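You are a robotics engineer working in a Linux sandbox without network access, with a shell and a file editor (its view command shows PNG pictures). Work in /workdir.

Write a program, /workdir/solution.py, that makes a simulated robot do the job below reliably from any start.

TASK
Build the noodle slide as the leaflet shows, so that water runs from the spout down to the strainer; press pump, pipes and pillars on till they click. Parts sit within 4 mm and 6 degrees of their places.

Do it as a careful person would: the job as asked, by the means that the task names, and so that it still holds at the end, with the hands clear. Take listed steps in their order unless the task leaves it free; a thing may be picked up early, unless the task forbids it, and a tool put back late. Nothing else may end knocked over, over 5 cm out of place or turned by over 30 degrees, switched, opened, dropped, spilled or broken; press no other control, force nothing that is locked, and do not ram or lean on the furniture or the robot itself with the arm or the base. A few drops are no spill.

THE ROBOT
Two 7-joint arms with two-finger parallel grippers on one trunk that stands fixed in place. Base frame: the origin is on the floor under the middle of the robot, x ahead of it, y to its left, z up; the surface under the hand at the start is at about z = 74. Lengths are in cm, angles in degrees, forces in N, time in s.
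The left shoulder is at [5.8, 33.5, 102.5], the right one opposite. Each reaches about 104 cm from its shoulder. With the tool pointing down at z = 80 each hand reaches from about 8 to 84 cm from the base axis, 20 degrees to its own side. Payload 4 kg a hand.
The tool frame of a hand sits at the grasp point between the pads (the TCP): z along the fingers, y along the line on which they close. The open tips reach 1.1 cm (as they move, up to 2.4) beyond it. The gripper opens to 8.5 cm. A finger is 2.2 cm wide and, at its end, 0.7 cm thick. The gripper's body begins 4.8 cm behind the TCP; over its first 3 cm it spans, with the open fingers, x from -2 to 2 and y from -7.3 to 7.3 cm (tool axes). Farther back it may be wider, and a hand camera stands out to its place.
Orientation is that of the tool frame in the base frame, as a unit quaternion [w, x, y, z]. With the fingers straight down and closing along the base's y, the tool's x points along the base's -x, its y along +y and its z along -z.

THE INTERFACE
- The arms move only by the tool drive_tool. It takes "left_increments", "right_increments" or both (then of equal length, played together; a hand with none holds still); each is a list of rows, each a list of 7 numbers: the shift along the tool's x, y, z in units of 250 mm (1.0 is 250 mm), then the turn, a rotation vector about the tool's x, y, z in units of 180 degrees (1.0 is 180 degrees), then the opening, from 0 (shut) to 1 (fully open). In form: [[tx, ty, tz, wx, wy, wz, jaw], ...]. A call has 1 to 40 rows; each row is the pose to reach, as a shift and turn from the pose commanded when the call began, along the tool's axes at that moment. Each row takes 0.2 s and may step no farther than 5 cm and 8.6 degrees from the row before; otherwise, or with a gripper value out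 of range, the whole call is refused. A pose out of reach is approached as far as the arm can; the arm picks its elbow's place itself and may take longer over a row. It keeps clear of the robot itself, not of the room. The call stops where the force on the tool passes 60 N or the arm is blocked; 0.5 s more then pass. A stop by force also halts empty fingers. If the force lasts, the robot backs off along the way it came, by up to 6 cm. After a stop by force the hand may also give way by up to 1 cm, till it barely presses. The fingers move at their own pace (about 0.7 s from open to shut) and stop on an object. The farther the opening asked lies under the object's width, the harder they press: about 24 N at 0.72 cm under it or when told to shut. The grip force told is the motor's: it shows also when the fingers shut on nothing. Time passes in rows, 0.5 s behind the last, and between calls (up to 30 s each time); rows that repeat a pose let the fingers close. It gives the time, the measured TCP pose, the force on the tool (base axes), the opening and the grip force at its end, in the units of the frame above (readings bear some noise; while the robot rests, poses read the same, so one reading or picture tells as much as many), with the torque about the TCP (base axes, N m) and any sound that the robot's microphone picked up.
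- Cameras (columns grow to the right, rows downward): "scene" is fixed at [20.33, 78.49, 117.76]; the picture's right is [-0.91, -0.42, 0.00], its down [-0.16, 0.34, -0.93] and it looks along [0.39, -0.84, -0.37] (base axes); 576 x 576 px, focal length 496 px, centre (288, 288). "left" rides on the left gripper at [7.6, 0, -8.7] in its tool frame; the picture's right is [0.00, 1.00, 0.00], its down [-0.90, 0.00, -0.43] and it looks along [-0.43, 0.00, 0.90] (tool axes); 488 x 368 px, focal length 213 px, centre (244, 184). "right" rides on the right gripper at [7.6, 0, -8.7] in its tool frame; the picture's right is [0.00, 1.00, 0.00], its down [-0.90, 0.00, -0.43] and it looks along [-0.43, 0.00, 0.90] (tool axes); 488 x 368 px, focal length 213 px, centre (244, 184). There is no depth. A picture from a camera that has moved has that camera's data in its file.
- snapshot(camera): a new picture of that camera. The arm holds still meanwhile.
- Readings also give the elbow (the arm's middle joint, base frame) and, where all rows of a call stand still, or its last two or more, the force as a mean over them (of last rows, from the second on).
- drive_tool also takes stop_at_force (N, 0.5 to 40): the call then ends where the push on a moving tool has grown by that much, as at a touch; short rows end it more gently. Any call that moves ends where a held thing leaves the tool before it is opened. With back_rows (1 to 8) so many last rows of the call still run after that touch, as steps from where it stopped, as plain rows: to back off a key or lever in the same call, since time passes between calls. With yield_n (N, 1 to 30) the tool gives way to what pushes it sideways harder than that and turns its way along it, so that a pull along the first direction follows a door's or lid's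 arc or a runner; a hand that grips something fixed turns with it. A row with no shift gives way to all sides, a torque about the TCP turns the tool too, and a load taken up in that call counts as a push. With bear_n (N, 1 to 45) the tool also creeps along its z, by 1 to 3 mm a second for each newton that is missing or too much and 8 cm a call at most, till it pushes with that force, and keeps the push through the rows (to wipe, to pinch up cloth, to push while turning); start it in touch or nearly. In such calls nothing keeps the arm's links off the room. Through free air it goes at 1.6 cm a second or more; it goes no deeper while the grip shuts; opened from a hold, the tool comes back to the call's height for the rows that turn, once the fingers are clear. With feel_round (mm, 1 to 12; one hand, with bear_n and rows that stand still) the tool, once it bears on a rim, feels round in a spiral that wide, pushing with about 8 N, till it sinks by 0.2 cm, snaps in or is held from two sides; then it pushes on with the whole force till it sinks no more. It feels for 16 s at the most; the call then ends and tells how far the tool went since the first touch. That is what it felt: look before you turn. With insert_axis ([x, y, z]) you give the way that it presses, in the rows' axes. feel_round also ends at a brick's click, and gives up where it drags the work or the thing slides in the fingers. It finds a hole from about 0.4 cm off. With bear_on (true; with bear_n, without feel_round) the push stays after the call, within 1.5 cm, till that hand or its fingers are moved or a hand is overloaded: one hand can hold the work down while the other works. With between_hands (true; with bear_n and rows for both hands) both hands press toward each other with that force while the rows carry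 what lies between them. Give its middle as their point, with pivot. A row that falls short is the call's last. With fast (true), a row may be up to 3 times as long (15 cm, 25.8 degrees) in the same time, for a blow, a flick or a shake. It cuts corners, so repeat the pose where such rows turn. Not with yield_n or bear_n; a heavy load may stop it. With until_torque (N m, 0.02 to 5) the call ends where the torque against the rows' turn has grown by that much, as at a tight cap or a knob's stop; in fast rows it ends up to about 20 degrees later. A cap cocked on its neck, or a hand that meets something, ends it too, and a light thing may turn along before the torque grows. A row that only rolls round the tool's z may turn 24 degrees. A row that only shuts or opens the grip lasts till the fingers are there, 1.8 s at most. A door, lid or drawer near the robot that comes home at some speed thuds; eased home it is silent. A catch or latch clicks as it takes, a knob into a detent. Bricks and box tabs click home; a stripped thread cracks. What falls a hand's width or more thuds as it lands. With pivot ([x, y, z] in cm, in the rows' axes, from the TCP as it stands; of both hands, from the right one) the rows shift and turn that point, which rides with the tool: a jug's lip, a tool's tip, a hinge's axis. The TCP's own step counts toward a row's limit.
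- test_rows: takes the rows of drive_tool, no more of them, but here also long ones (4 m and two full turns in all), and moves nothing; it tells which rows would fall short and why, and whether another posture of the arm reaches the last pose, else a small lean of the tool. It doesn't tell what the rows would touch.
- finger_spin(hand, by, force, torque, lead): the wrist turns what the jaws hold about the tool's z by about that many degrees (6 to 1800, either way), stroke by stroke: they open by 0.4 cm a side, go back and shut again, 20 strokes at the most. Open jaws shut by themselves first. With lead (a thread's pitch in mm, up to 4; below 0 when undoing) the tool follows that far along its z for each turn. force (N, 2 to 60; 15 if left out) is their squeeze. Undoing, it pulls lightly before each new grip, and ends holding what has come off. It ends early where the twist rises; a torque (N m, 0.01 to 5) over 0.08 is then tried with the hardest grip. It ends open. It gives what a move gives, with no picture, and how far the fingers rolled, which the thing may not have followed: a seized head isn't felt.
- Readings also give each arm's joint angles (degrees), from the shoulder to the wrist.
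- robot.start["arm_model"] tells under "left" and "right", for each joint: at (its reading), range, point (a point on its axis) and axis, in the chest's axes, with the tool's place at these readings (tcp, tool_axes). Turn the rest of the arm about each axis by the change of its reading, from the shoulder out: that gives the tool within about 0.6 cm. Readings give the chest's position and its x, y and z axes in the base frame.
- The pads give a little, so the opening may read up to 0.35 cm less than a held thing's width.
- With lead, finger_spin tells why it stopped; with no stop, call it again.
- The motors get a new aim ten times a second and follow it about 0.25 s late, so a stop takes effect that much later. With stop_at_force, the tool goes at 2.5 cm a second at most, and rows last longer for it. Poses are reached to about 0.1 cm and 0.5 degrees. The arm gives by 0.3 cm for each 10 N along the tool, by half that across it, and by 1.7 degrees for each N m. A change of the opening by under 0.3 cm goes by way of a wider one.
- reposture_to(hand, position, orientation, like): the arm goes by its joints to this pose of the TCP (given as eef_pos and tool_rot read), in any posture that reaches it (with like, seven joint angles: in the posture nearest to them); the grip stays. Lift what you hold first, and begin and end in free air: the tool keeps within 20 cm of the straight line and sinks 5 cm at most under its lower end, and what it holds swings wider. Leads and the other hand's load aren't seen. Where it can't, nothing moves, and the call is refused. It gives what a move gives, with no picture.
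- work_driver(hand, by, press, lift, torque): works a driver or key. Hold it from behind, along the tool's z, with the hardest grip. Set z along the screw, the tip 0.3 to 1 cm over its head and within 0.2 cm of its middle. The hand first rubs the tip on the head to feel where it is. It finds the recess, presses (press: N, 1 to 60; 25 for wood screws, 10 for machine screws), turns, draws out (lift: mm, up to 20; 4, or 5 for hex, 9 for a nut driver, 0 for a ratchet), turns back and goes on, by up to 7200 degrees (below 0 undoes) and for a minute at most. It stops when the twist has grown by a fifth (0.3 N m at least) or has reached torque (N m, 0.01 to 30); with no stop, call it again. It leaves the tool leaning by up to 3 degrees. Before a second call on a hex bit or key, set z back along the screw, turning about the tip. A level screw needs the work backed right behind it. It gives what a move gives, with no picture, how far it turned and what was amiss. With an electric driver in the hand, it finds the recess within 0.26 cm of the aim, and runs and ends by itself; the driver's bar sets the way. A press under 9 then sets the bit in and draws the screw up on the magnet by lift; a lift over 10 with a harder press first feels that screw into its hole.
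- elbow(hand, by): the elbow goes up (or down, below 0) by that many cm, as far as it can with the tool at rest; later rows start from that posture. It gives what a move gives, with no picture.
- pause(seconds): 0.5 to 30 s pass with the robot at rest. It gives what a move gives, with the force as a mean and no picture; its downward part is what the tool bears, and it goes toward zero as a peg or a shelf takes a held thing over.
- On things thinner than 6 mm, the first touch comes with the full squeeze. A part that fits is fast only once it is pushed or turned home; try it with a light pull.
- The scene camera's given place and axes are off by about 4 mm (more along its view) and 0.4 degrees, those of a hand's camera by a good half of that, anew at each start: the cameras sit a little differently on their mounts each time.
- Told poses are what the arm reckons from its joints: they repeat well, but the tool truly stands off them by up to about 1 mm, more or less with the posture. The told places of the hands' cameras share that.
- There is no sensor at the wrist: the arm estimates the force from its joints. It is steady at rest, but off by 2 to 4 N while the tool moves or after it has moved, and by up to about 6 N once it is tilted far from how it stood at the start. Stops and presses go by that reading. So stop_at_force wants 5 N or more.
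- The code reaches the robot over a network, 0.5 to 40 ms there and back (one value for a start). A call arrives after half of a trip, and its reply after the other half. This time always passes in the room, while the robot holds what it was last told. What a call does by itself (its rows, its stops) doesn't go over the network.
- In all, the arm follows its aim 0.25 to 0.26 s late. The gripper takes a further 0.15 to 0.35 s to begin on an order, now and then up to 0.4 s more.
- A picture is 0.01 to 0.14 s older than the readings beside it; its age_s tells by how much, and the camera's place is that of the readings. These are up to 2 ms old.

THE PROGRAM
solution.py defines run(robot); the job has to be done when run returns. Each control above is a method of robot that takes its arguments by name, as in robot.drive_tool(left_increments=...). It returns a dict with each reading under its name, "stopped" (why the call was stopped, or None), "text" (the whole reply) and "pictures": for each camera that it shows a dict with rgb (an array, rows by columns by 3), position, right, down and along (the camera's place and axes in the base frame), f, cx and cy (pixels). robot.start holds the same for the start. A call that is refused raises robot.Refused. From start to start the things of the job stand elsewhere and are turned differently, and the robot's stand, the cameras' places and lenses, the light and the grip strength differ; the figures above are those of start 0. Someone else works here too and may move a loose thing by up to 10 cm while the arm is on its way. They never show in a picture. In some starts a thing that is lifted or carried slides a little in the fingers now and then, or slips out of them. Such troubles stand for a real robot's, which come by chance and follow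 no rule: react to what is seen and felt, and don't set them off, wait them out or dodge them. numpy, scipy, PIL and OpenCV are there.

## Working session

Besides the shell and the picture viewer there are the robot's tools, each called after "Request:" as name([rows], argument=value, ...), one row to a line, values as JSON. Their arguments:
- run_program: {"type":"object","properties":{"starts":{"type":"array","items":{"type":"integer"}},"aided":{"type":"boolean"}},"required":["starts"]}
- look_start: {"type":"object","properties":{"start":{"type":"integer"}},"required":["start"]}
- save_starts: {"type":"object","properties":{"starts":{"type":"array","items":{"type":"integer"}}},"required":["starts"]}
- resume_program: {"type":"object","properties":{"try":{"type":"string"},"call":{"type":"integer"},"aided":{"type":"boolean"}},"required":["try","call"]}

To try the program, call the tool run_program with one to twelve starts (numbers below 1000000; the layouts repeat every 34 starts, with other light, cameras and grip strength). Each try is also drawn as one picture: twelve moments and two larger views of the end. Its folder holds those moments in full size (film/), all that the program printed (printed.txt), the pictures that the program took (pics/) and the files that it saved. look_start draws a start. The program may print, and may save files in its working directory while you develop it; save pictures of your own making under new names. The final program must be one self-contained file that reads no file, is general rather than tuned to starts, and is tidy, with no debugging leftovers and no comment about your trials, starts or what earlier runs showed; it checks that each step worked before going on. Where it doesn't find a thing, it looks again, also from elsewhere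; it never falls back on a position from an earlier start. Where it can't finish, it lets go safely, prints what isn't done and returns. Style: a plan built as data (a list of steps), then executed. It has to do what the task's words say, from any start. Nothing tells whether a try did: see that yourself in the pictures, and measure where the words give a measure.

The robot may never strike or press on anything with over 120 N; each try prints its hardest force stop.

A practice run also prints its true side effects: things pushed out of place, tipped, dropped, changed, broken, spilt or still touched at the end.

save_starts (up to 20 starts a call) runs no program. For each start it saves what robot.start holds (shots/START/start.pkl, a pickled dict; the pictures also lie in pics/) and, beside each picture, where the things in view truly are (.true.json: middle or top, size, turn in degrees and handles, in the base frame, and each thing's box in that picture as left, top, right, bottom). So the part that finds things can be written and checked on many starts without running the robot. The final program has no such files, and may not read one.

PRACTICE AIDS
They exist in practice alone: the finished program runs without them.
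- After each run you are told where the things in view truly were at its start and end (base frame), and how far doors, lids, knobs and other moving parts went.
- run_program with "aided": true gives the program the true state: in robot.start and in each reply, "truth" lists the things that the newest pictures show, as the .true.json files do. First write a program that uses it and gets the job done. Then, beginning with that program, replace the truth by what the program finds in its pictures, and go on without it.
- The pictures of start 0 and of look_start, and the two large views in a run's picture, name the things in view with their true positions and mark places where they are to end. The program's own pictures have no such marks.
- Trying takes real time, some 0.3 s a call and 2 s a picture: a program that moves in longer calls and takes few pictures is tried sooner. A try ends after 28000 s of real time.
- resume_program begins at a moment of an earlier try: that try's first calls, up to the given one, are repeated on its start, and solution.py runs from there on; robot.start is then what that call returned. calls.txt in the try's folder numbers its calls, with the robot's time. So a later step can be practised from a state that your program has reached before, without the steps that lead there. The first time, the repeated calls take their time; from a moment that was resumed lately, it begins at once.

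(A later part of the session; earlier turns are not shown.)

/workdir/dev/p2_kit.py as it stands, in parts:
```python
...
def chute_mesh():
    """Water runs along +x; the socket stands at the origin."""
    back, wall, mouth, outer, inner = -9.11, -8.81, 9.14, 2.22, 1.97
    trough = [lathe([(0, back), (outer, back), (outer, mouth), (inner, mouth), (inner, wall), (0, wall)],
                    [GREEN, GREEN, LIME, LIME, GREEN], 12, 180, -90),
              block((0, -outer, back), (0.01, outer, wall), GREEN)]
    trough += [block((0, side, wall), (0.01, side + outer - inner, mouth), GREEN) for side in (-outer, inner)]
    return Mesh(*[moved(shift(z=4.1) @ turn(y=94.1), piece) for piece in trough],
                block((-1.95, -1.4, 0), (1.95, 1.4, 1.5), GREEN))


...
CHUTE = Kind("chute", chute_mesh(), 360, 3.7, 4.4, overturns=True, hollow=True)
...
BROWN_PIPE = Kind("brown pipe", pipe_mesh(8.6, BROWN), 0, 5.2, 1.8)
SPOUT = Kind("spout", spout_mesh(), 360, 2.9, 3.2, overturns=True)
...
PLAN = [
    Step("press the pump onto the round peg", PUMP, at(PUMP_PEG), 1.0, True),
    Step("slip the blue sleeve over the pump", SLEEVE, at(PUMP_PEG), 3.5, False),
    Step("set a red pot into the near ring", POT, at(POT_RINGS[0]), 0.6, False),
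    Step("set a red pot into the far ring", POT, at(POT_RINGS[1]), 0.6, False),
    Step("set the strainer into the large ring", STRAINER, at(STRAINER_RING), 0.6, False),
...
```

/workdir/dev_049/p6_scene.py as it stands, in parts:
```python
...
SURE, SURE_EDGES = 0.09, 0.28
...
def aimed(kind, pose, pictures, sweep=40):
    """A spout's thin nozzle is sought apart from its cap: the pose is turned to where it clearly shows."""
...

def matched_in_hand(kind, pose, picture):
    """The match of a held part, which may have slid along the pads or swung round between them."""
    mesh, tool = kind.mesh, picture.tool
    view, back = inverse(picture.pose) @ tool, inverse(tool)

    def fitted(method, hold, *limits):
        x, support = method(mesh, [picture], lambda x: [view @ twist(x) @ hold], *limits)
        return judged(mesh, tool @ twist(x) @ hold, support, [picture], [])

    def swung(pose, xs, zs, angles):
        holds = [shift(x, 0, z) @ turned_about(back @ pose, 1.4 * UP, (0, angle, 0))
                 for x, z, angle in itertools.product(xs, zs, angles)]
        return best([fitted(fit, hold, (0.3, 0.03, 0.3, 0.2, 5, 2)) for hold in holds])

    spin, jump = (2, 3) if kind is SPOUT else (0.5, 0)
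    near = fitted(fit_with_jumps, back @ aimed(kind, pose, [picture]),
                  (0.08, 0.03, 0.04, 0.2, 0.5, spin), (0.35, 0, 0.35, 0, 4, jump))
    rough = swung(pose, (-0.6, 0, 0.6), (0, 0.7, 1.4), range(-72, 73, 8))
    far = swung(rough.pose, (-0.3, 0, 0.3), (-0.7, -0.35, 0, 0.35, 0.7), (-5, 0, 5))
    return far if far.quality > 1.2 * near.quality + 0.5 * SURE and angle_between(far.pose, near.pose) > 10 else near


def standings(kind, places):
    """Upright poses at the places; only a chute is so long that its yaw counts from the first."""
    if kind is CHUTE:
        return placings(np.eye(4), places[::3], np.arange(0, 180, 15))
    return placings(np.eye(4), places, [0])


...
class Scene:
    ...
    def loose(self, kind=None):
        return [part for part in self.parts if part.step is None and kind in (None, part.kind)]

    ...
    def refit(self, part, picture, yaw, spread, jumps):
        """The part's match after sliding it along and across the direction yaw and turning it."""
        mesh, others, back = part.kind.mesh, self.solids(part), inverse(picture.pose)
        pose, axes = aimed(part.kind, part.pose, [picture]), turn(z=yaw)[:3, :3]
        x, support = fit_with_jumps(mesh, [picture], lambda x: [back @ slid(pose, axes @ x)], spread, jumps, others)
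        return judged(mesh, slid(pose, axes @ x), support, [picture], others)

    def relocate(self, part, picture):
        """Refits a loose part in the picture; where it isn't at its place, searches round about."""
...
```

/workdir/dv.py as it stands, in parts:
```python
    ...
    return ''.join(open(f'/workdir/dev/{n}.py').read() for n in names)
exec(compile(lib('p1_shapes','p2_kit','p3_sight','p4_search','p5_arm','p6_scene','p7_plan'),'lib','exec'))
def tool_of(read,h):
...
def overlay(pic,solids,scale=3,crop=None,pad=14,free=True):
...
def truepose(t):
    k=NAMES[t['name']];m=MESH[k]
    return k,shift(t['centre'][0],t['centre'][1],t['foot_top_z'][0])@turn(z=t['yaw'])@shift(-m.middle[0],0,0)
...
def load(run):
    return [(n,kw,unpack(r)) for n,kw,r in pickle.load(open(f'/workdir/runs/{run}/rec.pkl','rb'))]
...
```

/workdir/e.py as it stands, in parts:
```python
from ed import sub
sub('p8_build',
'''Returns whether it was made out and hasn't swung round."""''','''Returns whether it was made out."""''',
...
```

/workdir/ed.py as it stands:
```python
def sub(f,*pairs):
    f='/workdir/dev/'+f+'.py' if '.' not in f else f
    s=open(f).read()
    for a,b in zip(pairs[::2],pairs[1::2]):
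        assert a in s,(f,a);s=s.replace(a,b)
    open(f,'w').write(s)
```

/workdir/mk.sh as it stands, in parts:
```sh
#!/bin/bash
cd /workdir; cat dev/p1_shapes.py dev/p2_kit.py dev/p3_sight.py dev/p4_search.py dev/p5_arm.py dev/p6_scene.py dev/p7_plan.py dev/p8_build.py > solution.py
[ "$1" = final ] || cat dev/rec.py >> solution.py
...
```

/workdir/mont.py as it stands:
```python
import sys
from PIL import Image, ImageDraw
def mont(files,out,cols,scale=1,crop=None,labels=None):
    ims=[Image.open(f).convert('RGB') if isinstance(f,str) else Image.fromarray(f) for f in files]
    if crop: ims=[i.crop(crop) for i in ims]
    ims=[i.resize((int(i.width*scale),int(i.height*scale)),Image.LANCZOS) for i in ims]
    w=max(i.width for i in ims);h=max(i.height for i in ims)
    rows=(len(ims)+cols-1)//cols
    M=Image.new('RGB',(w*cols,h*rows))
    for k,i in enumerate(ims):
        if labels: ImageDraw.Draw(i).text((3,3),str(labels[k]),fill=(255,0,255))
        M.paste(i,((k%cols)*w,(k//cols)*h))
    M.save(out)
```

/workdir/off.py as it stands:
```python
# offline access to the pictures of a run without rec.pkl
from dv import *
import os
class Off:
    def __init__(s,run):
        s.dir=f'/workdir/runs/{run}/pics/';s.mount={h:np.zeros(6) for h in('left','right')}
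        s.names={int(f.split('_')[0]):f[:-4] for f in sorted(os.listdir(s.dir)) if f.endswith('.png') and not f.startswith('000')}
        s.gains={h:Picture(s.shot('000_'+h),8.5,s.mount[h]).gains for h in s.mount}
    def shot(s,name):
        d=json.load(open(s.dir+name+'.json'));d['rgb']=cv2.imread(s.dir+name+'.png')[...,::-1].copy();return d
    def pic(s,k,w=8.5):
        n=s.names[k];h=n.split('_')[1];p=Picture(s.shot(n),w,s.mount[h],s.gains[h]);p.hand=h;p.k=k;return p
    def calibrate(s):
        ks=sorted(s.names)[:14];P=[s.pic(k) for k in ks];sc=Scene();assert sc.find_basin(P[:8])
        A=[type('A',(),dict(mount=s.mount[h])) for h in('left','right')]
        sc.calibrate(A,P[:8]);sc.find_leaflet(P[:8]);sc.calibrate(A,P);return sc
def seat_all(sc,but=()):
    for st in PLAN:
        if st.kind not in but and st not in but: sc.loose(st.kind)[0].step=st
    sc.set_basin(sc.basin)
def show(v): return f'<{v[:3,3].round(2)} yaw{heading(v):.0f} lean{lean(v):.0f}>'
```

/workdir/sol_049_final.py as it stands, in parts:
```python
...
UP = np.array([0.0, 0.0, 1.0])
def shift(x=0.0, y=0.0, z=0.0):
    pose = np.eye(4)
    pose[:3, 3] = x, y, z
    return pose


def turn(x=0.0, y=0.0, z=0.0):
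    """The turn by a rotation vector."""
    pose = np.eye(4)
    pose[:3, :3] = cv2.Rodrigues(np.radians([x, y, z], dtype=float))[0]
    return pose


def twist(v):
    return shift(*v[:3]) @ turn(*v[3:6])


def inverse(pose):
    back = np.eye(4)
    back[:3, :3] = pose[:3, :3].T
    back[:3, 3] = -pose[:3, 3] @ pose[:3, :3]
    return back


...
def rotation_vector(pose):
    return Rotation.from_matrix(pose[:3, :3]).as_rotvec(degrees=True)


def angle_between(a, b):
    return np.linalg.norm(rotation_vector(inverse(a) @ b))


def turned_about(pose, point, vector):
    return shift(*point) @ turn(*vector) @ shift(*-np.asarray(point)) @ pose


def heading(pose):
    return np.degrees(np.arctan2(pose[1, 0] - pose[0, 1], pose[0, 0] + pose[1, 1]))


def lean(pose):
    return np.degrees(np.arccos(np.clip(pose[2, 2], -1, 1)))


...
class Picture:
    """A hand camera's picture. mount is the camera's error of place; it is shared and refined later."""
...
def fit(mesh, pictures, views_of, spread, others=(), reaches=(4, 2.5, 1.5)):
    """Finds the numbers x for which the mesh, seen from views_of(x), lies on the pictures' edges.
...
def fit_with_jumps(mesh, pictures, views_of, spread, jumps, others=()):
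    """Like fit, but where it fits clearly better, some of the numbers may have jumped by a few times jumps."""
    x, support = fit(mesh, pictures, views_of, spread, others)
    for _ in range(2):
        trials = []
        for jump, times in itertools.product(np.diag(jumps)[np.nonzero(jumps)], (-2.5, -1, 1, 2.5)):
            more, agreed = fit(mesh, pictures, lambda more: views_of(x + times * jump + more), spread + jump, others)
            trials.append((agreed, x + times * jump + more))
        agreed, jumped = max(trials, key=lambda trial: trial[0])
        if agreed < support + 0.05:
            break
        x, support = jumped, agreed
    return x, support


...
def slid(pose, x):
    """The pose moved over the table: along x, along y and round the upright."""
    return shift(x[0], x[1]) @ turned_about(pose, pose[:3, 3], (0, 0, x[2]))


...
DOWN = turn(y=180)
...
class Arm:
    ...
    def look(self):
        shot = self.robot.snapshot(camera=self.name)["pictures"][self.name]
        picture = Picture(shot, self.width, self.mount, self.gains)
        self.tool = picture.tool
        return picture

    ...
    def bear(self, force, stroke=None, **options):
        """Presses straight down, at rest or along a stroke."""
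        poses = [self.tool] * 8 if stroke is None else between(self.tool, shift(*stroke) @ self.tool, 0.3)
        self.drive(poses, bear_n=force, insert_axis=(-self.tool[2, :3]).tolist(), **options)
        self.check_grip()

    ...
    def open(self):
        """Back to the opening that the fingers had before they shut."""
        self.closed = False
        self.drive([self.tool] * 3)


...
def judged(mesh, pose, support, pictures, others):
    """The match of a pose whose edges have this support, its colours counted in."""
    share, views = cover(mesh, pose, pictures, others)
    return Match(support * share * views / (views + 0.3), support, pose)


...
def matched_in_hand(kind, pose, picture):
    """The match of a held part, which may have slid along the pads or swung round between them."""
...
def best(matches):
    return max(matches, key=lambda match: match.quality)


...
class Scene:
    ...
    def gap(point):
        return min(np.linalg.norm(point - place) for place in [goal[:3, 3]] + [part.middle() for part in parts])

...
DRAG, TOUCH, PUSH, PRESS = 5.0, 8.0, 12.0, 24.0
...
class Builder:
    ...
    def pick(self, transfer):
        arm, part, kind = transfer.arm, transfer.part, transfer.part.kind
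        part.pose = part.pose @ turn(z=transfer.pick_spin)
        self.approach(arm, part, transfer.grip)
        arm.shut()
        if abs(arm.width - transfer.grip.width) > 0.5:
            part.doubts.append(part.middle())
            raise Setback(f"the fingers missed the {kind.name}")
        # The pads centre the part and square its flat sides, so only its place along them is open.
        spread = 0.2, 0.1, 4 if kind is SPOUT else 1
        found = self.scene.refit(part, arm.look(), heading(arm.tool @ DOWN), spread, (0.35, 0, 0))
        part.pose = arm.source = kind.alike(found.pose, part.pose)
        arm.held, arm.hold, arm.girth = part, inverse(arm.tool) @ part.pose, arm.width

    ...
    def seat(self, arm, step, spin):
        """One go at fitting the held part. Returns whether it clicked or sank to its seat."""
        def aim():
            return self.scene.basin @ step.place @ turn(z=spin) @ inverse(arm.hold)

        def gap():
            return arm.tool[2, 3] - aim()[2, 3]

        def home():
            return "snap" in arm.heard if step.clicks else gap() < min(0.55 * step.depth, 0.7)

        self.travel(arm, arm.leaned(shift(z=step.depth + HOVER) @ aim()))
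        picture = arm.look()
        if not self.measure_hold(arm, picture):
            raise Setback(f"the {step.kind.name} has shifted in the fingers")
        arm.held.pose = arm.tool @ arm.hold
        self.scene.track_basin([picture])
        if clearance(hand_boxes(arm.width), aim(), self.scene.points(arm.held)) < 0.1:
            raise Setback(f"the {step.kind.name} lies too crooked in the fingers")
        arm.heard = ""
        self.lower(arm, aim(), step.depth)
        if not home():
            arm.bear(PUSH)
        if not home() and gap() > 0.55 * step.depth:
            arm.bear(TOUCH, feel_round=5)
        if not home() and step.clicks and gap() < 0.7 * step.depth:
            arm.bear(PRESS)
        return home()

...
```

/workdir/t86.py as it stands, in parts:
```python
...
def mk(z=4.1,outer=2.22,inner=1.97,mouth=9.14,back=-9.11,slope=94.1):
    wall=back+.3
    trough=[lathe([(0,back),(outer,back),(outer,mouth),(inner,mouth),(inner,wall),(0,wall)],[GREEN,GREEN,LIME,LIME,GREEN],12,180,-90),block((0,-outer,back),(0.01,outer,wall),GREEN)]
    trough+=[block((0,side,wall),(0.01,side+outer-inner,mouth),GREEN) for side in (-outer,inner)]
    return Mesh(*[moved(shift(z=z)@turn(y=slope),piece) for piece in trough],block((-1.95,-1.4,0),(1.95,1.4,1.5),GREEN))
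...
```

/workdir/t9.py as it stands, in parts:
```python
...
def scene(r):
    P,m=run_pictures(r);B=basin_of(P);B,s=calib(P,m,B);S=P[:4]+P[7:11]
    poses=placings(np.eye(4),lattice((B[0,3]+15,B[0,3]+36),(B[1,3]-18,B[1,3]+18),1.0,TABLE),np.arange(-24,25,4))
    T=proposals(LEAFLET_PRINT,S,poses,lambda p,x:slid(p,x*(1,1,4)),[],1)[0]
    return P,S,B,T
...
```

View /workdir/v/a.png

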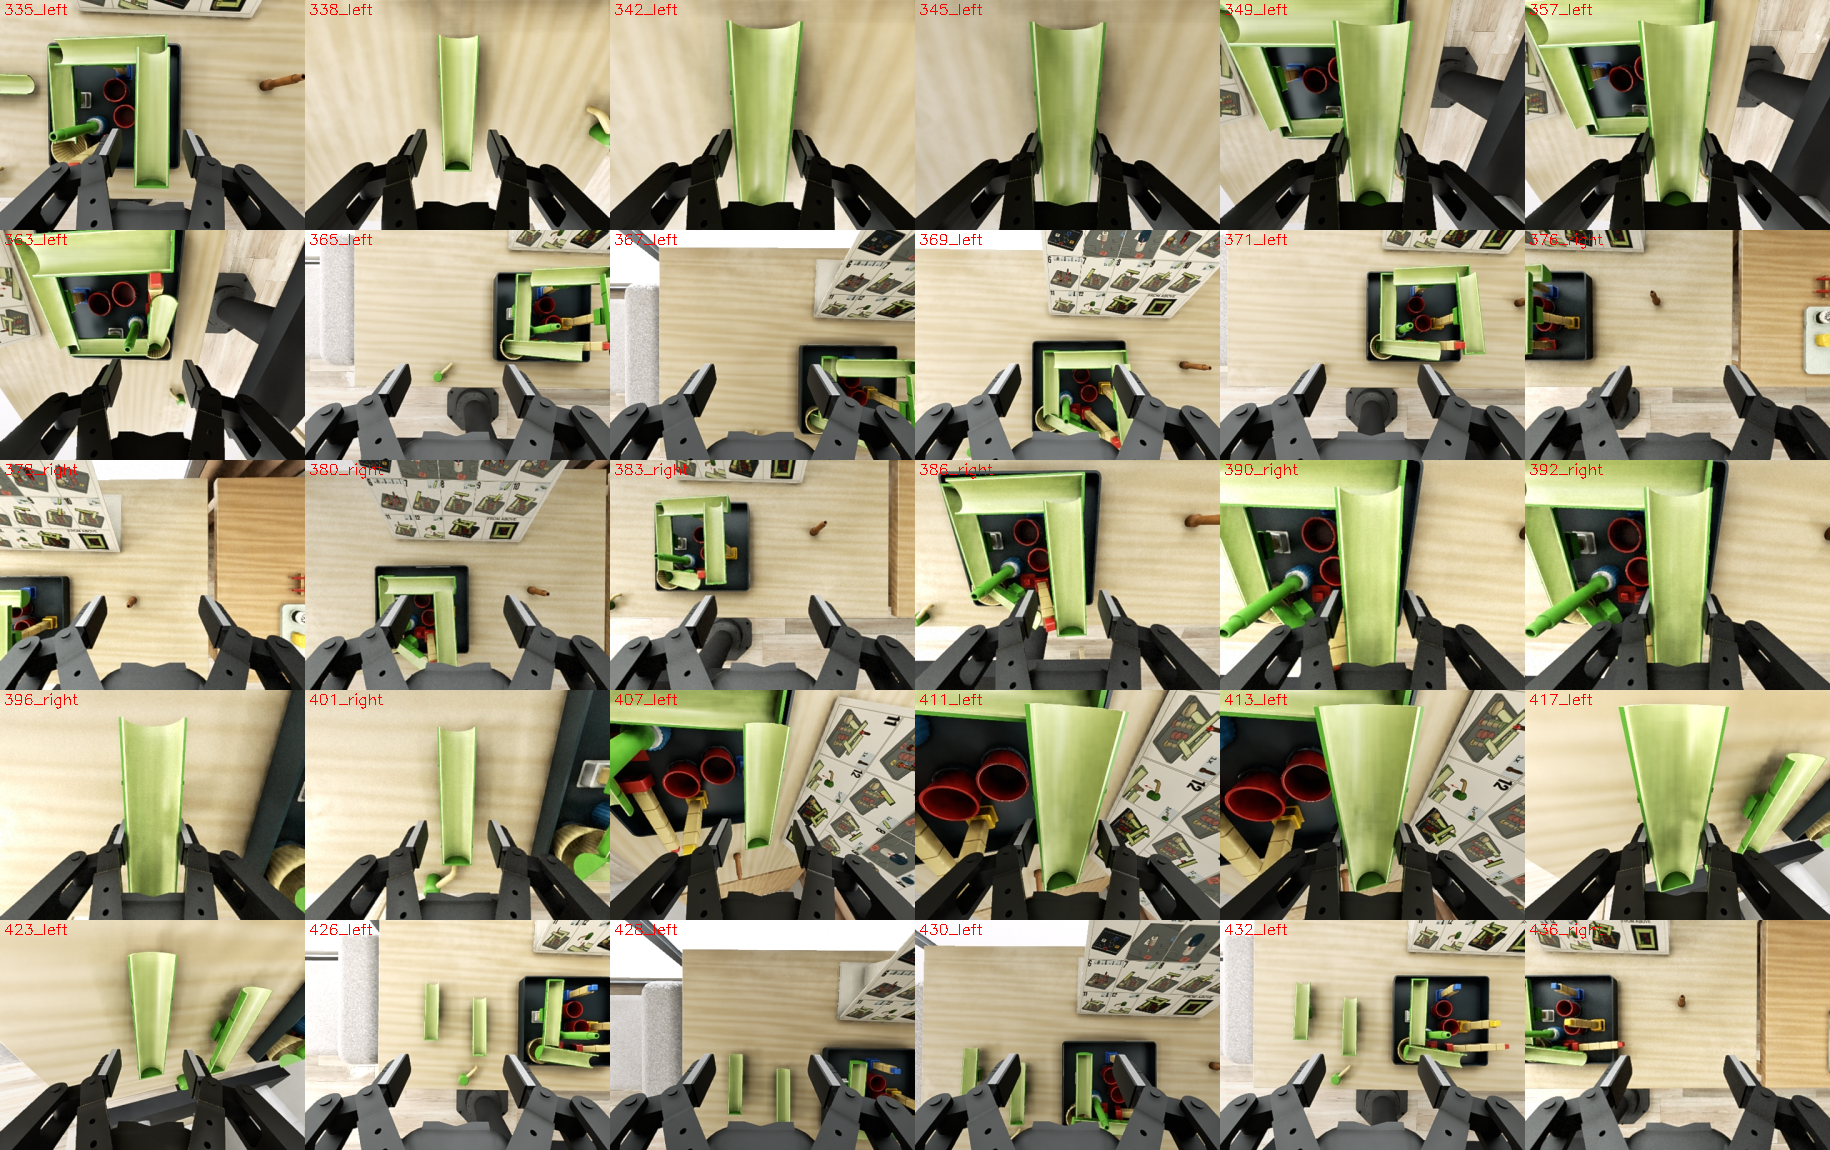

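View /workdir/v/b.png

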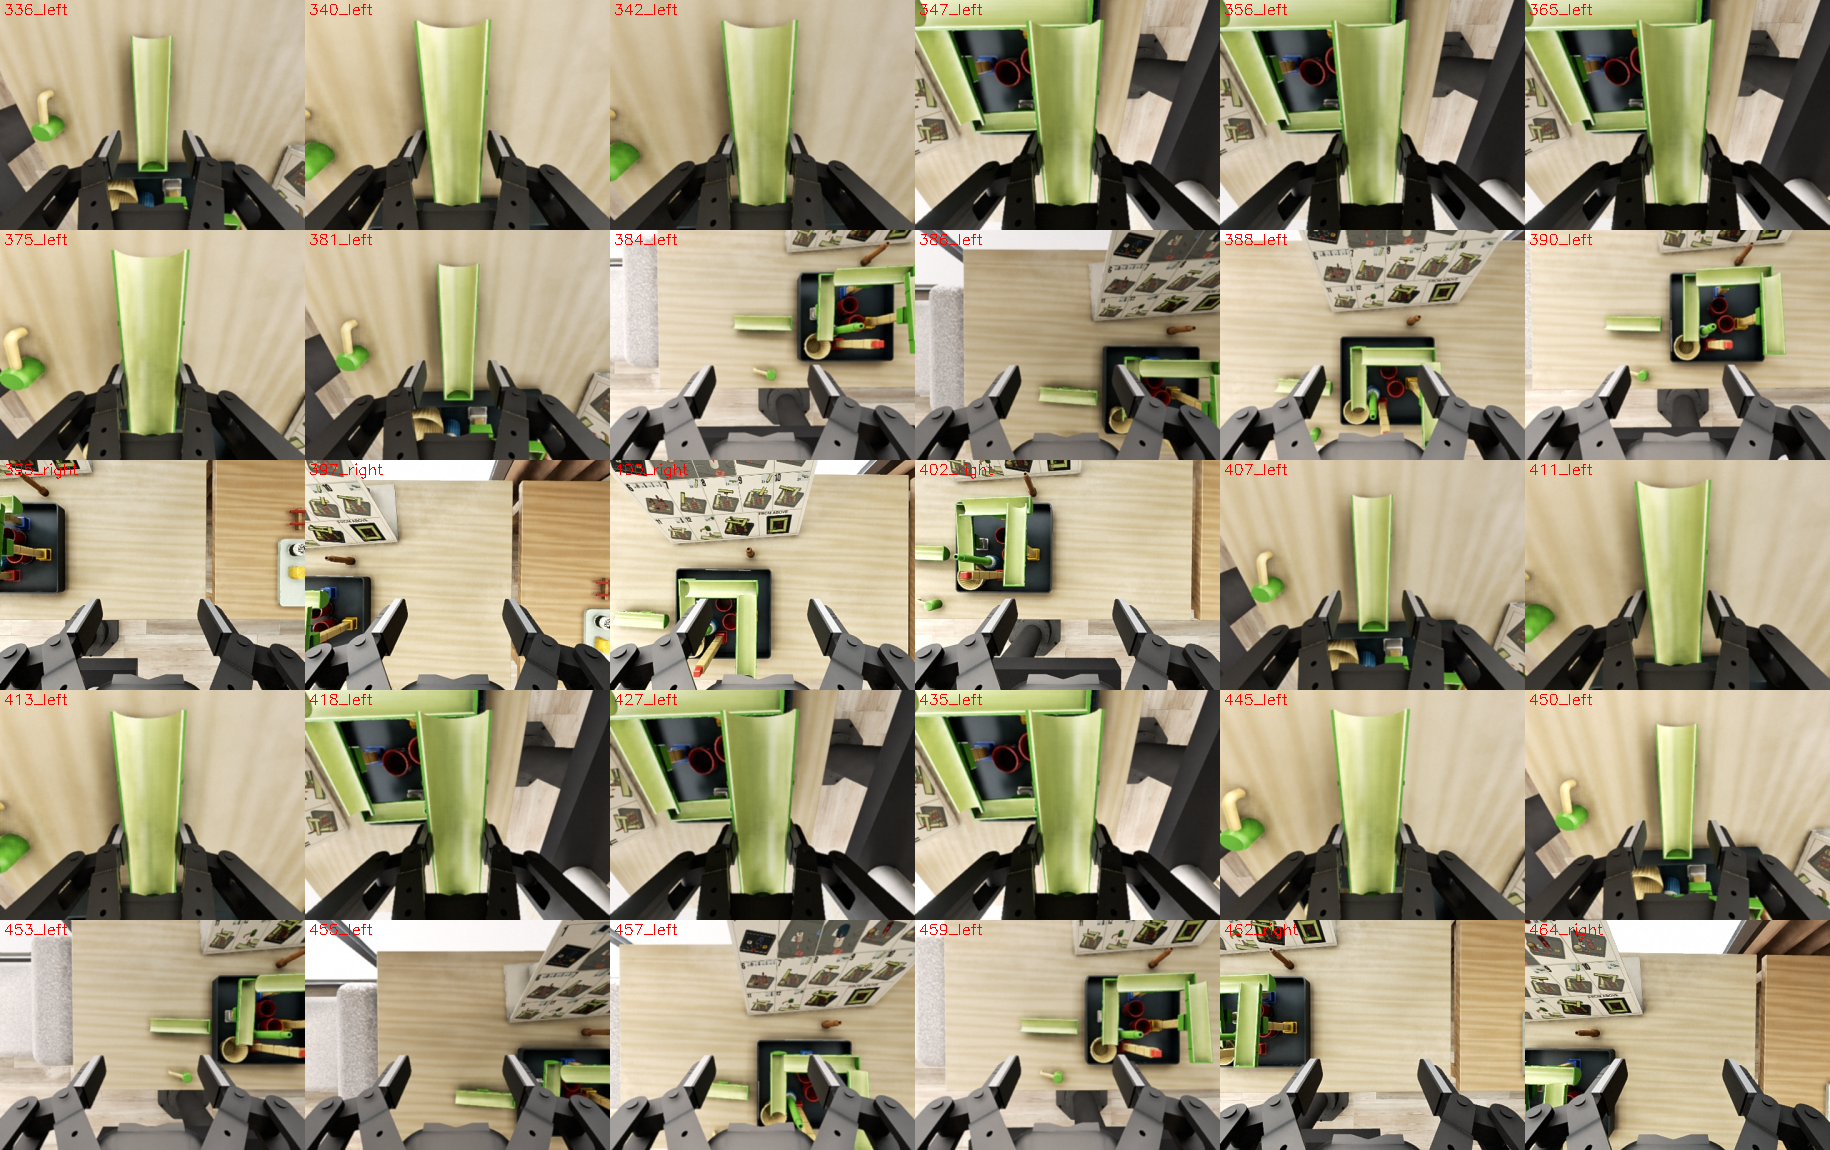

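```bash
cd /workdir; export OMP_NUM_THREADS=1 OPENBLAS_NUM_THREADS=1; cat > t94.py <<'EOF'
from off import *
exec(open('t86.py').read().split('S=[]')[0].split('import re,collections,os')[1])
o=Off('050_start64');sc=o.calibrate();print(o.mount,show(sc.basin@PLAN[13].place))
pa=o.pic(345,4.39);A=shift(66.25,15.4,74)@turn(z=-90);ims=[]
m2=mk(inner=2.03)
x,s=fit(CHUTE.mesh,[pa],lambda x:[inverse(pa.pose)@slid(A,x)],(.3,.3,2));A=slid(A,x);print(show(A),s);hold=inverse(pa.tool)@A
ims.append(overlay(pa,[(m2,A)],2,(160,0,330,368)))
for k in (349,357):
    p=o.pic(k,4.39);f=matched_in_hand(CHUTE,p.tool@hold,p);print(k,'program',show(f.pose),f[:2])
    view=inverse(p.pose)@p.tool
    for m in (CHUTE.mesh,m2):
        R=[]
        for dx in np.arange(-1.6,1.7,.4):
          for dz in (0,.4,.8,1.2):
            for a in (-8,-4,0,4,8):
                h=shift(dx,0,dz)@turned_about(hold,(0,0,1.4),(0,a,0));x,s=fit(m,[p],lambda x:[view@twist(x)@h],(.2,.05,.2,.3,2,.7));R.append((s,p.tool@twist(x)@h))
        R.sort(key=lambda r:-r[0]);print([(round(s,2),show(q),rotation_vector(inverse(p.tool)@q@inverse(hold)).round(1)) for s,q in R[:3]])
    ims+=[overlay(p,[(CHUTE.mesh,f.pose)],2,(160,0,330,368)),overlay(p,[(m2,R[0][1])],2,(160,0,330,368))]
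cv2.imwrite('v/a.png',np.hstack(ims)[...,::-1])
EOF
time python t94.py; grep -n "snapshot" runs/050_start64/calls.txt | sed -n '84,96p' | tr '\n' ' '; sed -n '/^\(30[5-9]\|31[0-9]\|32[0-5]\) /p' runs/050_start64/calls.txt | tr '\n' ';'
```

```text
{'left': array([ 0.07462485,  0.01936138,  0.00638021, -0.08714605, -0.13182065,
       -0.41997364]), 'right': array([ 0.02190753, -0.04004041, -0.16574242, -0.19605054, -0.14964474,
        0.29413491])} <[ 53.02 -11.49  90.  ] yaw-90 lean0>
<[66.22 15.47 74.  ] yaw-90 lean0> 0.5411380527811087
349 program <[ 53.01 -11.52  93.37] yaw-90 lean0> (np.float64(0.21241760042691316), np.float64(0.3395294309264481))
[(np.float64(0.48), '<[ 53.02 -11.84  92.89] yaw-90 lean7>', array([-0. ,  6.7, -0. ])), (np.float64(0.48), '<[ 53.02 -11.82  92.91] yaw-90 lean6>', array([-0. ,  6.2,  0.1])), (np.float64(0.48), '<[ 53.02 -11.83  92.92] yaw-90 lean6>', array([-0. ,  6.3,  0. ]))]
[(np.float64(0.65), '<[ 53.03 -11.88  92.65] yaw-90 lean6>', array([ 0. ,  6.4, -0. ])), (np.float64(0.64), '<[ 53.03 -11.88  92.65] yaw-90 lean6>', array([ 0. ,  6.4, -0. ])), (np.float64(0.64), '<[ 53.03 -11.87  92.65] yaw-90 lean6>', array([ 0. ,  6.4, -0. ]))]
357 program <[ 53.1  -11.56  93.3 ] yaw-91 lean1> (np.float64(0.2437355246599827), np.float64(0.3989585920772698))
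[(np.float64(0.48), '<[ 53.07 -11.69  93.06] yaw-90 lean6>', array([-0. ,  6.1,  0. ])), (np.float64(0.48), '<[ 53.06 -11.72  92.99] yaw-90 lean6>', array([-0. ,  6.8, -0.1])), (np.float64(0.46), '<[ 53.07 -11.69  93.02] yaw-90 lean5>', array([-0. ,  5.7,  0.1]))]
[(np.float64(0.65), '<[ 53.08 -11.74  92.78] yaw-90 lean6>', array([ 0. ,  6.2, -0. ])), (np.float64(0.65), '<[ 53.08 -11.74  92.8 ] yaw-90 lean6>', array([ 0. ,  6.1, -0. ])), (np.float64(0.65), '<[ 53.08 -11.74  92.8 ] yaw-90 lean6>', array([ 0. ,  6.1, -0. ]))]
316:316 504.9 s snapshot 321:321 514.5 s snapshot 323:323 518.8 s snapshot 325:325 520.6 s snapshot 327:327 522.4 s snapshot 329:329 524.3 s snapshot 334:334 534.2 s snapshot 336:336 536.1 s snapshot 338:338 538.4 s snapshot 340:340 540.0 s snapshot 342:342 571.5 s snapshot 346:346 576.2 s snapshot 348:348 578.7 s snapshot 305 488.8 s drive_tool;306 490.8 s drive_tool;307 491.7 s drive_tool;308 491.7 s snapshot;309 495.3 s drive_tool;310 496.8 s drive_tool;311 498.9 s drive_tool;312 502.5 s drive_tool;313 503.4 s drive_tool;314 504.1 s drive_tool;315 504.9 s drive_tool;316 504.9 s snapshot;317 508.5 s drive_tool;318 511.3 s drive_tool;319 513.0 s drive_tool;320 514.5 s drive_tool;321 514.5 s snapshot;322 518.8 s drive_tool;323 518.8 s snapshot;324 520.6 s drive_tool;325 520.6 s snapshot;
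real	0m13.241s
user	0m13.055s
sys	0m0.155s
```

View /workdir/v/a.png

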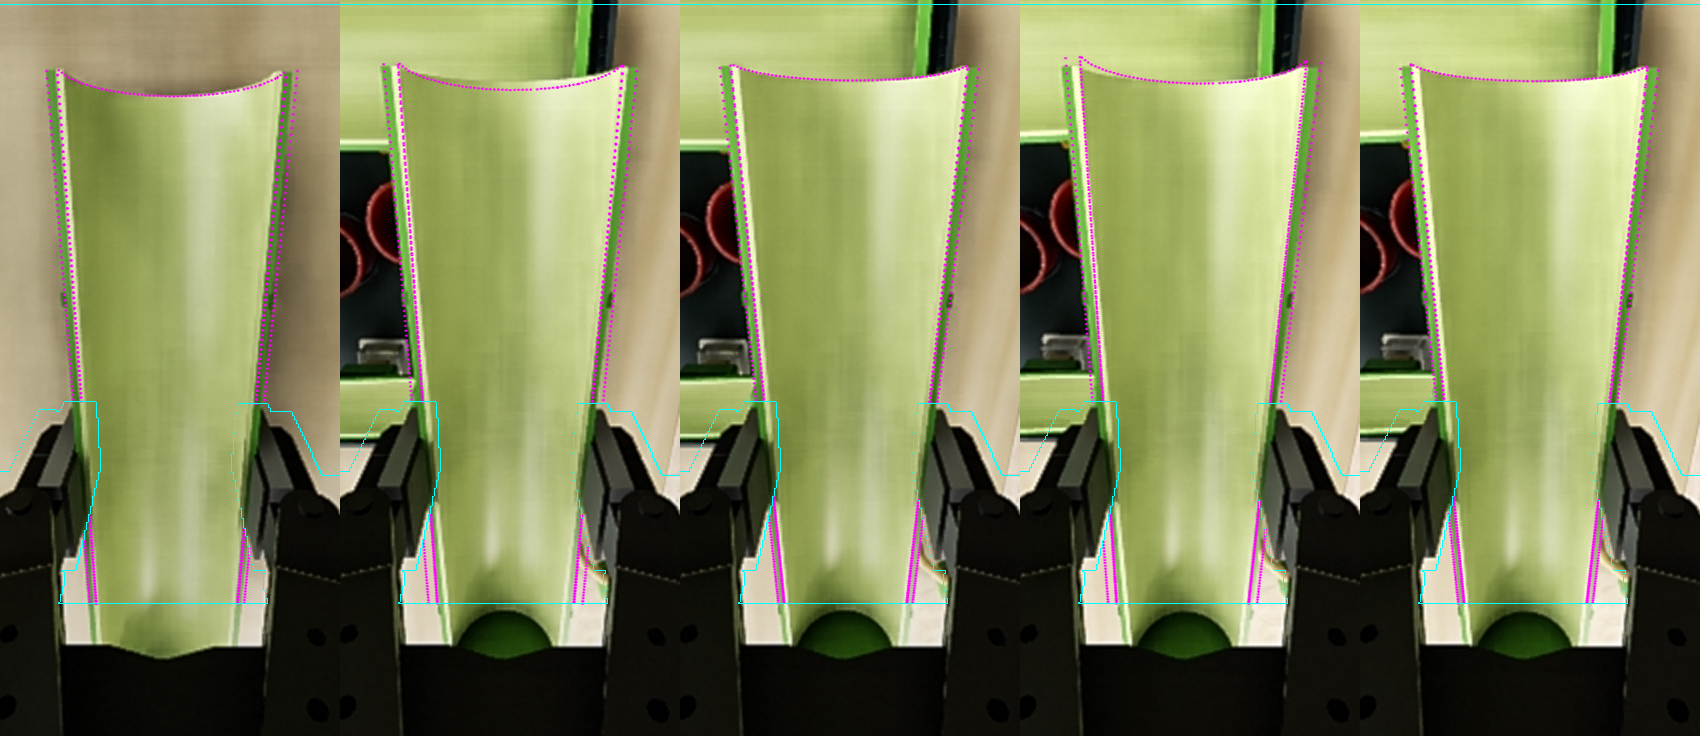

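```bash
cd /workdir; export OMP_NUM_THREADS=1 OPENBLAS_NUM_THREADS=1; grep -H "seat -> True gap" runs/0[34]*/trace.txt | awk '{print $6, $1}' | sort -n | awk 'NR<=14{printf "%s %s; ",$1,$2} END{print NR}'
cat > t95.py <<'EOF'
from dv import *
exec(open('t86.py').read().split('S=[]')[0].split('import re,collections,os')[1])
D=pickle.load(open('chutes.pkl','rb'))[int(sys.argv[1])::6];R=[];rng=np.random.default_rng(int(sys.argv[1]))
def both(mesh,pose,picture,jx):
    tool=picture.tool;view,back=inverse(picture.pose)@tool,inverse(tool)
    def fitted(method,hold,*limits):
        x,support=method(mesh,[picture],lambda x:[view@twist(x)@hold],*limits);return judged(mesh,tool@twist(x)@hold,support,[picture],[])
    def swung(pose,xs,zs,angles):
        return best([fitted(fit,shift(x,0,z)@turned_about(back@pose,1.4*UP,(0,a,0)),(0.3,0.03,0.3,0.2,5,2)) for x,z,a in itertools.product(xs,zs,angles)])
    near=fitted(fit_with_jumps,back@pose,(0.08,0.03,0.04,0.2,0.5,.5),(jx,0,0.35,0,4,0))
    rough=swung(pose,(-0.6,0,0.6),(0,0.7,1.4),range(-16,17,8))
    return near,swung(rough.pose,(-0.3,0,0.3),(-0.7,-0.35,0,0.35,0.7),(-5,0,5))
V=[(mk(),.35),(mk(inner=2.03),0)]
for run,a,b,pa,pb,ta,tb in D:
    pa,pb=Picture(*pa),Picture(*pb);A,B=truepose(ta)[1],truepose(tb)[1];r=[];dz,ang=rng.uniform(.2,1.1),rng.uniform(-10,10)
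    for m,jx in V:
        back,axes=inverse(pa.pose),turn(z=heading(pa.tool@DOWN))[:3,:3]
        x,s=fit(m,[pa],lambda x:[back@slid(A,axes@x)],(.05,.1,2));A1=slid(A,axes@x)
        x,s=fit_with_jumps(m,[pa],lambda x:[back@slid(A1,axes@x)],(.2,.1,1),(jx,0,0)) if jx else fit(m,[pa],lambda x:[back@slid(A1,axes@x)],(.2,.1,1));hold=inverse(pa.tool)@slid(A1,axes@x)
        for belief in (pb.tool@hold,shift(z=dz)@pb.tool@turned_about(hold,(0,0,.7),(0,ang,0))):
            n,f=both(m,belief,pb,jx);r.append([(g.quality,np.hypot(*(g.pose-B)[:2,3]),abs((g.pose-B)[2,3]),angle_between(g.pose,B),angle_between(n.pose,f.pose)) for g in (n,f)])
    R.append(r)
np.save(f'r{sys.argv[1]}.npy',R)
EOF
time (timeout 280 python t95.py 0 & timeout 280 python t95.py 3; wait); cat > t96.py <<'EOF'
import numpy as np
R=np.concatenate([np.load('r0.npy'),np.load('r3.npy')]);print(len(R))
for k,name in enumerate(('old still','old slid','new still','new slid')):
    n,f=R[:,k,0],R[:,k,1]
    for mul,add,ang in ((1.2,.045,10),(1.2,.045,3),(1.2,.045,0),(1.1,.045,0),(1.1,.03,2),(1.0,.03,2)):
        g=np.where(((f[:,0]>mul*n[:,0]+add)&(n[:,4]>ang))[:,None],f,n)
        print(name,(mul,add,ang),'xy>.4:',(g[:,1]>.4).sum(),'xy>.7:',(g[:,1]>.7).sum(),'z>.35:',(g[:,2]>.35).sum(),'angle>3:',(g[:,3]>3).sum())
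EOF
python t96.py
```

```text
-0.44 runs/040_start141/trace.txt:[808]; -0.41 runs/040_start140/trace.txt:[1333]; -0.32 runs/037_start117/trace.txt:[416]; -0.19 runs/030_start71/trace.txt:[447]; -0.16 runs/033_start106/trace.txt:[120]; -0.16 runs/033_start112/trace.txt:[216]; -0.15 runs/044_start155/trace.txt:[100]; -0.14 runs/037_start115/trace.txt:[738]; -0.14 runs/044_start153/trace.txt:[109]; -0.13 runs/032_start87/trace.txt:[80]; -0.12 runs/031_start81/trace.txt:[119]; -0.12 runs/031_start84/trace.txt:[320]; -0.12 runs/033_start111/trace.txt:[101]; -0.11 runs/037_start115/trace.txt:[637]; 915
57
old still (1.2, 0.045, 10) xy>.4: 0 xy>.7: 0 z>.35: 0 angle>3: 0
old still (1.2, 0.045, 3) xy>.4: 0 xy>.7: 0 z>.35: 0 angle>3: 0
old still (1.2, 0.045, 0) xy>.4: 0 xy>.7: 0 z>.35: 0 angle>3: 0
old still (1.1, 0.045, 0) xy>.4: 0 xy>.7: 0 z>.35: 0 angle>3: 0
old still (1.1, 0.03, 2) xy>.4: 0 xy>.7: 0 z>.35: 0 angle>3: 0
old still (1.0, 0.03, 2) xy>.4: 0 xy>.7: 0 z>.35: 0 angle>3: 0
old slid (1.2, 0.045, 10) xy>.4: 6 xy>.7: 0 z>.35: 33 angle>3: 20
old slid (1.2, 0.045, 3) xy>.4: 2 xy>.7: 0 z>.35: 28 angle>3: 13
old slid (1.2, 0.045, 0) xy>.4: 2 xy>.7: 0 z>.35: 28 angle>3: 13
old slid (1.1, 0.045, 0) xy>.4: 1 xy>.7: 0 z>.35: 24 angle>3: 10
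old slid (1.1, 0.03, 2) xy>.4: 1 xy>.7: 0 z>.35: 22 angle>3: 8
old slid (1.0, 0.03, 2) xy>.4: 1 xy>.7: 0 z>.35: 11 angle>3: 3
new still (1.2, 0.045, 10) xy>.4: 0 xy>.7: 0 z>.35: 0 angle>3: 0
new still (1.2, 0.045, 3) xy>.4: 0 xy>.7: 0 z>.35: 0 angle>3: 0
new still (1.2, 0.045, 0) xy>.4: 0 xy>.7: 0 z>.35: 0 angle>3: 0
new still (1.1, 0.045, 0) xy>.4: 0 xy>.7: 0 z>.35: 0 angle>3: 0
new still (1.1, 0.03, 2) xy>.4: 0 xy>.7: 0 z>.35: 0 angle>3: 0
new still (1.0, 0.03, 2) xy>.4: 0 xy>.7: 0 z>.35: 0 angle>3: 0
new slid (1.2, 0.045, 10) xy>.4: 7 xy>.7: 1 z>.35: 11 angle>3: 12
new slid (1.2, 0.045, 3) xy>.4: 3 xy>.7: 2 z>.35: 3 angle>3: 4
new slid (1.2, 0.045, 0) xy>.4: 3 xy>.7: 2 z>.35: 2 angle>3: 4
new slid (1.1, 0.045, 0) xy>.4: 3 xy>.7: 2 z>.35: 0 angle>3: 2
new slid (1.1, 0.03, 2) xy>.4: 3 xy>.7: 2 z>.35: 1 angle>3: 1
new slid (1.0, 0.03, 2) xy>.4: 3 xy>.7: 2 z>.35: 1 angle>3: 0
real	1m58.345s
user	3m51.088s
sys	0m1.130s
```

```bash
cd /workdir; export OMP_NUM_THREADS=1 OPENBLAS_NUM_THREADS=1; python - <<'EOF'
from ed import *
sub('p2_kit','9.14, 2.22, 1.97','9.14, 2.22, 2.03')
sub('p3_sight','agreed, jumped = max(trials, key=lambda trial: trial[0])','agreed, jumped = max(trials, key=lambda trial: trial[0], default=(0, x))')
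s=open('dev/p6_scene.py').read();a=s.index('def matched_in_hand');b=s.index('def standings')
s=s[:a]+'''def matched_in_hand(kind, pose, picture):
    """The match of a held part, which may have slid along the pads or swung round between them.

    A chute's long edges look alike wherever it is along them, so it is sought only lower down and swung.
    """
    mesh, tool = kind.mesh, picture.tool
    view, back = inverse(picture.pose) @ tool, inverse(tool)
    sideways, margin, least_swing = (0, 1.1, 2) if kind is CHUTE else (1, 1.2, 10)

    def fitted(method, hold, *limits):
        x, support = method(mesh, [picture], lambda x: [view @ twist(x) @ hold], *limits)
        return judged(mesh, tool @ twist(x) @ hold, support, [picture], [])

    def swung(pose, aside, drops, angles):
        holds = [shift(x) @ back @ shift(z=-drop) @ tool @ turned_about(back @ pose, 1.4 * UP, (0, angle, 0))
                 for x, drop, angle in itertools.product(np.unique([-aside, 0, aside]), drops, angles)]
        return best([fitted(fit, hold, (0.1 + 0.2 * sideways, 0.03, 0.3, 0.2, 5, 2)) for hold in holds])

    spin, jump = (2, 3) if kind is SPOUT else (0.5, 0)
    near = fitted(fit_with_jumps, back @ aimed(kind, pose, [picture]),
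                  (0.08, 0.03, 0.04, 0.2, 0.5, spin), (0.35 * sideways, 0, 0.35, 0, 4, jump))
    rough = swung(pose, 0.6 * sideways, (0, 0.7, 1.4), range(-72, 73, 8))
    far = swung(rough.pose, 0.3 * sideways, (-0.7, -0.35, 0, 0.35, 0.7), (-5, 0, 5))
    is_clear = far.quality > margin * near.quality + 0.5 * SURE and angle_between(far.pose, near.pose) > least_swing
    return far if is_clear else near


'''+s[b:]
open('dev/p6_scene.py','w').write(s)
sub('p8_build','''        spread = 0.2, 0.1, 4 if kind is SPOUT else 1
        found = self.scene.refit(part, arm.look(), heading(arm.tool @ DOWN), spread, (0.35, 0, 0))
''','''        # A chute's ends, which tell that place, were better seen from farther back.
        spread, jumps = (0.2, 0.1, 4 if kind is SPOUT else 1), (0.35 * (kind is not CHUTE), 0, 0)
        found = self.scene.refit(part, arm.look(), heading(arm.tool @ DOWN), spread, jumps)
''',
'''"""One go at fitting the held part. Returns whether it clicked or sank to its seat."""''',
'''"""One go at fitting the held part. Returns whether it clicked, or sank to its seat and not past it."""''',
'else gap() < min(0.55 * step.depth, 0.7)','else -0.55 < gap() < min(0.55 * step.depth, 0.7)',
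'''        if not home():
            arm.bear(PUSH)''','''        if not home() and (step.clicks or gap() > 0):
            arm.bear(PUSH)''')
EOF
awk 'length>120{print FILENAME": "FNR}' dev/p*.py
cat > t97.py <<'EOF'
from off import *
for run,loc,pick,hov,true in (('050_start64',338,345,(349,357),(66.2,15.6,-90)),('050_start88',336,342,(347,),(54.5,18.5,89)),('049_start55',479,485,(490,),(59.7,25.3,87))):
    o=Off(run);sc=o.calibrate();seat_all(sc,[PLAN[13],BROWN_PIPE,SPOUT]);part=sc.loose(CHUTE)[0];part.pose=shift(*true[:2],74)@turn(z=true[2])
    sc.relocate(part,o.pic(loc,5.9));p=o.pic(pick,4.39);f=sc.refit(part,p,heading(p.tool@DOWN),(.2,.1,1),(0,0,0));hold=inverse(p.tool)@f.pose;print(run,show(part.pose),show(f.pose))
    for k in hov:
        p=o.pic(k,4.39);m=matched_in_hand(CHUTE,p.tool@hold,p);print('  ',k,'q%.2f'%m.quality,show(m.pose),'tool',p.tool[:3,3].round(2))
EOF
cat > t98.py <<'EOF'
from dv import *
D=pickle.load(open('chutes.pkl','rb'))[int(sys.argv[1])::int(sys.argv[2])];R=[];rng=np.random.default_rng(1)
for run,a,b,pa,pb,ta,tb in D:
    pa,pb=Picture(*pa),Picture(*pb);A,B=truepose(ta)[1],truepose(tb)[1];r=[];dz,ang=rng.uniform(.2,1.1),rng.uniform(-10,10)*rng.choice((1,1,4))
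    back,axes=inverse(pa.pose),turn(z=heading(pa.tool@DOWN))[:3,:3]
    x,s=fit(CHUTE.mesh,[pa],lambda x:[back@slid(A,axes@x)],(.2,.1,1));hold=inverse(pa.tool)@slid(A,axes@x)
    for belief in (pb.tool@hold,shift(z=dz)@pb.tool@turned_about(hold,(0,0,.7),(0,ang,0))):
        g=matched_in_hand(CHUTE,belief,pb);r.append((np.hypot(*(g.pose-B)[:2,3]),abs((g.pose-B)[2,3]),angle_between(g.pose,B)))
    R.append(r)
    if (np.array(r)>(.4,.35,3)).any(): print(run,b,'lean %.0f'%lean(pb.tool@DOWN),'dz %.1f a %.0f'%(dz,ang),np.round(r,2).tolist(),flush=True)
print(len(R),'over (still / slid; xy z angle)',(np.array(R)>(.4,.35,3)).sum(0).tolist())
EOF
time ( (timeout 100 python t97.py; timeout 170 python t98.py 1 4) > o1.txt 2>&1 & timeout 250 python t98.py 2 3 > o2.txt 2>&1; wait); cat o1.txt o2.txt
```

```text
050_start64 <[66.21 15.43 74.  ] yaw-90 lean0> <[66.27 15.46 74.  ] yaw-90 lean0>
   349 q0.40 <[ 53.08 -11.8   92.88] yaw-91 lean4> tool [ 53.05 -11.48  97.17]
   357 q0.47 <[ 53.08 -11.74  92.79] yaw-90 lean6> tool [ 53.06 -11.39  97.3 ]
050_start88 <[54.53 18.58 74.  ] yaw89 lean0> <[54.59 18.57 74.  ] yaw89 lean0>
   347 q0.46 <[48.23 -4.68 93.33] yaw-90 lean0> tool [48.27 -4.61 97.11]
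049_start55 <[59.66 25.34 74.  ] yaw87 lean0> <[59.68 25.34 74.  ] yaw87 lean0>
   490 q0.48 <[52.99  0.18 93.37] yaw-90 lean0> tool [52.98  0.27 97.14]
031_start85 511 lean 1 dz 1.0 a -37 [[0.13, 0.05, 0.64], [1.21, 0.1, 0.39]]
033_start103 283 lean 1 dz 0.6 a -9 [[0.08, 0.1, 0.41], [0.18, 0.48, 0.57]]
033_start107 308 lean 0 dz 0.3 a 26 [[0.02, 0.02, 0.37], [0.11, 0.41, 0.32]]
033_start112 314 lean 0 dz 0.4 a -39 [[0.13, 0.07, 0.19], [1.01, 0.14, 0.19]]
044_start152 336 lean 1 dz 0.4 a 27 [[0.06, 0.01, 0.88], [0.14, 0.48, 1.56]]
044_start154 314 lean 6 dz 0.5 a -4 [[0.04, 0.04, 0.57], [0.03, 0.3, 3.01]]
044_start172 313 lean 0 dz 0.5 a 5 [[0.06, 0.09, 0.31], [0.05, 0.37, 2.54]]
044_start174 478 lean 0 dz 0.8 a 25 [[0.06, 0.07, 0.7], [0.49, 0.02, 0.73]]
43 over (still / slid; xy z angle) [[0, 0, 0], [3, 4, 1]]
030_start72 510 lean 0 dz 0.6 a 7 [[0.1, 0.09, 0.58], [0.21, 0.45, 0.51]]
030_start79 529 lean 1 dz 0.6 a -7 [[0.12, 0.01, 0.91], [0.1, 0.45, 0.37]]
031_start83 354 lean 6 dz 1.0 a -37 [[0.11, 0.11, 0.79], [0.67, 0.17, 0.74]]
031_start85 327 lean 0 dz 0.4 a 7 [[0.09, 0.07, 0.53], [0.19, 0.36, 2.69]]
033_start102 271 lean 6 dz 0.3 a 26 [[0.08, 0.01, 0.36], [0.16, 0.37, 0.53]]
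033_start104 305 lean 1 dz 0.9 a -6 [[0.07, 0.06, 0.79], [0.15, 0.42, 0.61]]
033_start107 250 lean 0 dz 0.4 a -39 [[0.05, 0.0, 0.6], [0.4, 0.02, 0.56]]
033_start108 293 lean 0 dz 0.5 a -23 [[0.1, 0.07, 0.2], [0.18, 0.38, 2.8]]
033_start110 290 lean 6 dz 0.6 a 7 [[0.02, 0.01, 0.4], [0.08, 0.36, 2.75]]
033_start112 273 lean 0 dz 0.9 a 31 [[0.14, 0.12, 0.52], [0.64, 0.18, 0.55]]
033_start112 354 lean 0 dz 0.8 a -20 [[0.06, 0.08, 0.2], [0.42, 0.1, 0.32]]
043_start148 358 lean 0 dz 0.6 a -8 [[0.04, 0.14, 0.68], [0.15, 0.51, 0.57]]
044_start152 298 lean 24 dz 1.1 a -5 [[0.04, 0.04, 0.73], [0.09, 0.36, 4.16]]
044_start153 283 lean 0 dz 0.4 a -34 [[0.17, 0.02, 0.67], [0.95, 0.09, 0.68]]
044_start170 250 lean 1 dz 0.7 a 27 [[0.02, 0.01, 0.63], [0.73, 0.07, 0.57]]
044_start171 314 lean 6 dz 0.5 a -8 [[0.05, 0.03, 0.28], [0.12, 0.27, 3.14]]
044_start172 274 lean 12 dz 0.5 a -4 [[0.08, 0.1, 0.21], [0.08, 0.39, 0.26]]
044_start175 270 lean 7 dz 0.8 a 0 [[0.12, 0.01, 0.56], [0.42, 0.06, 0.32]]
56 over (still / slid; xy z angle) [[0, 0, 0], [7, 10, 2]]
real	1m29.286s
user	2m42.293s
sys	0m2.096s
```

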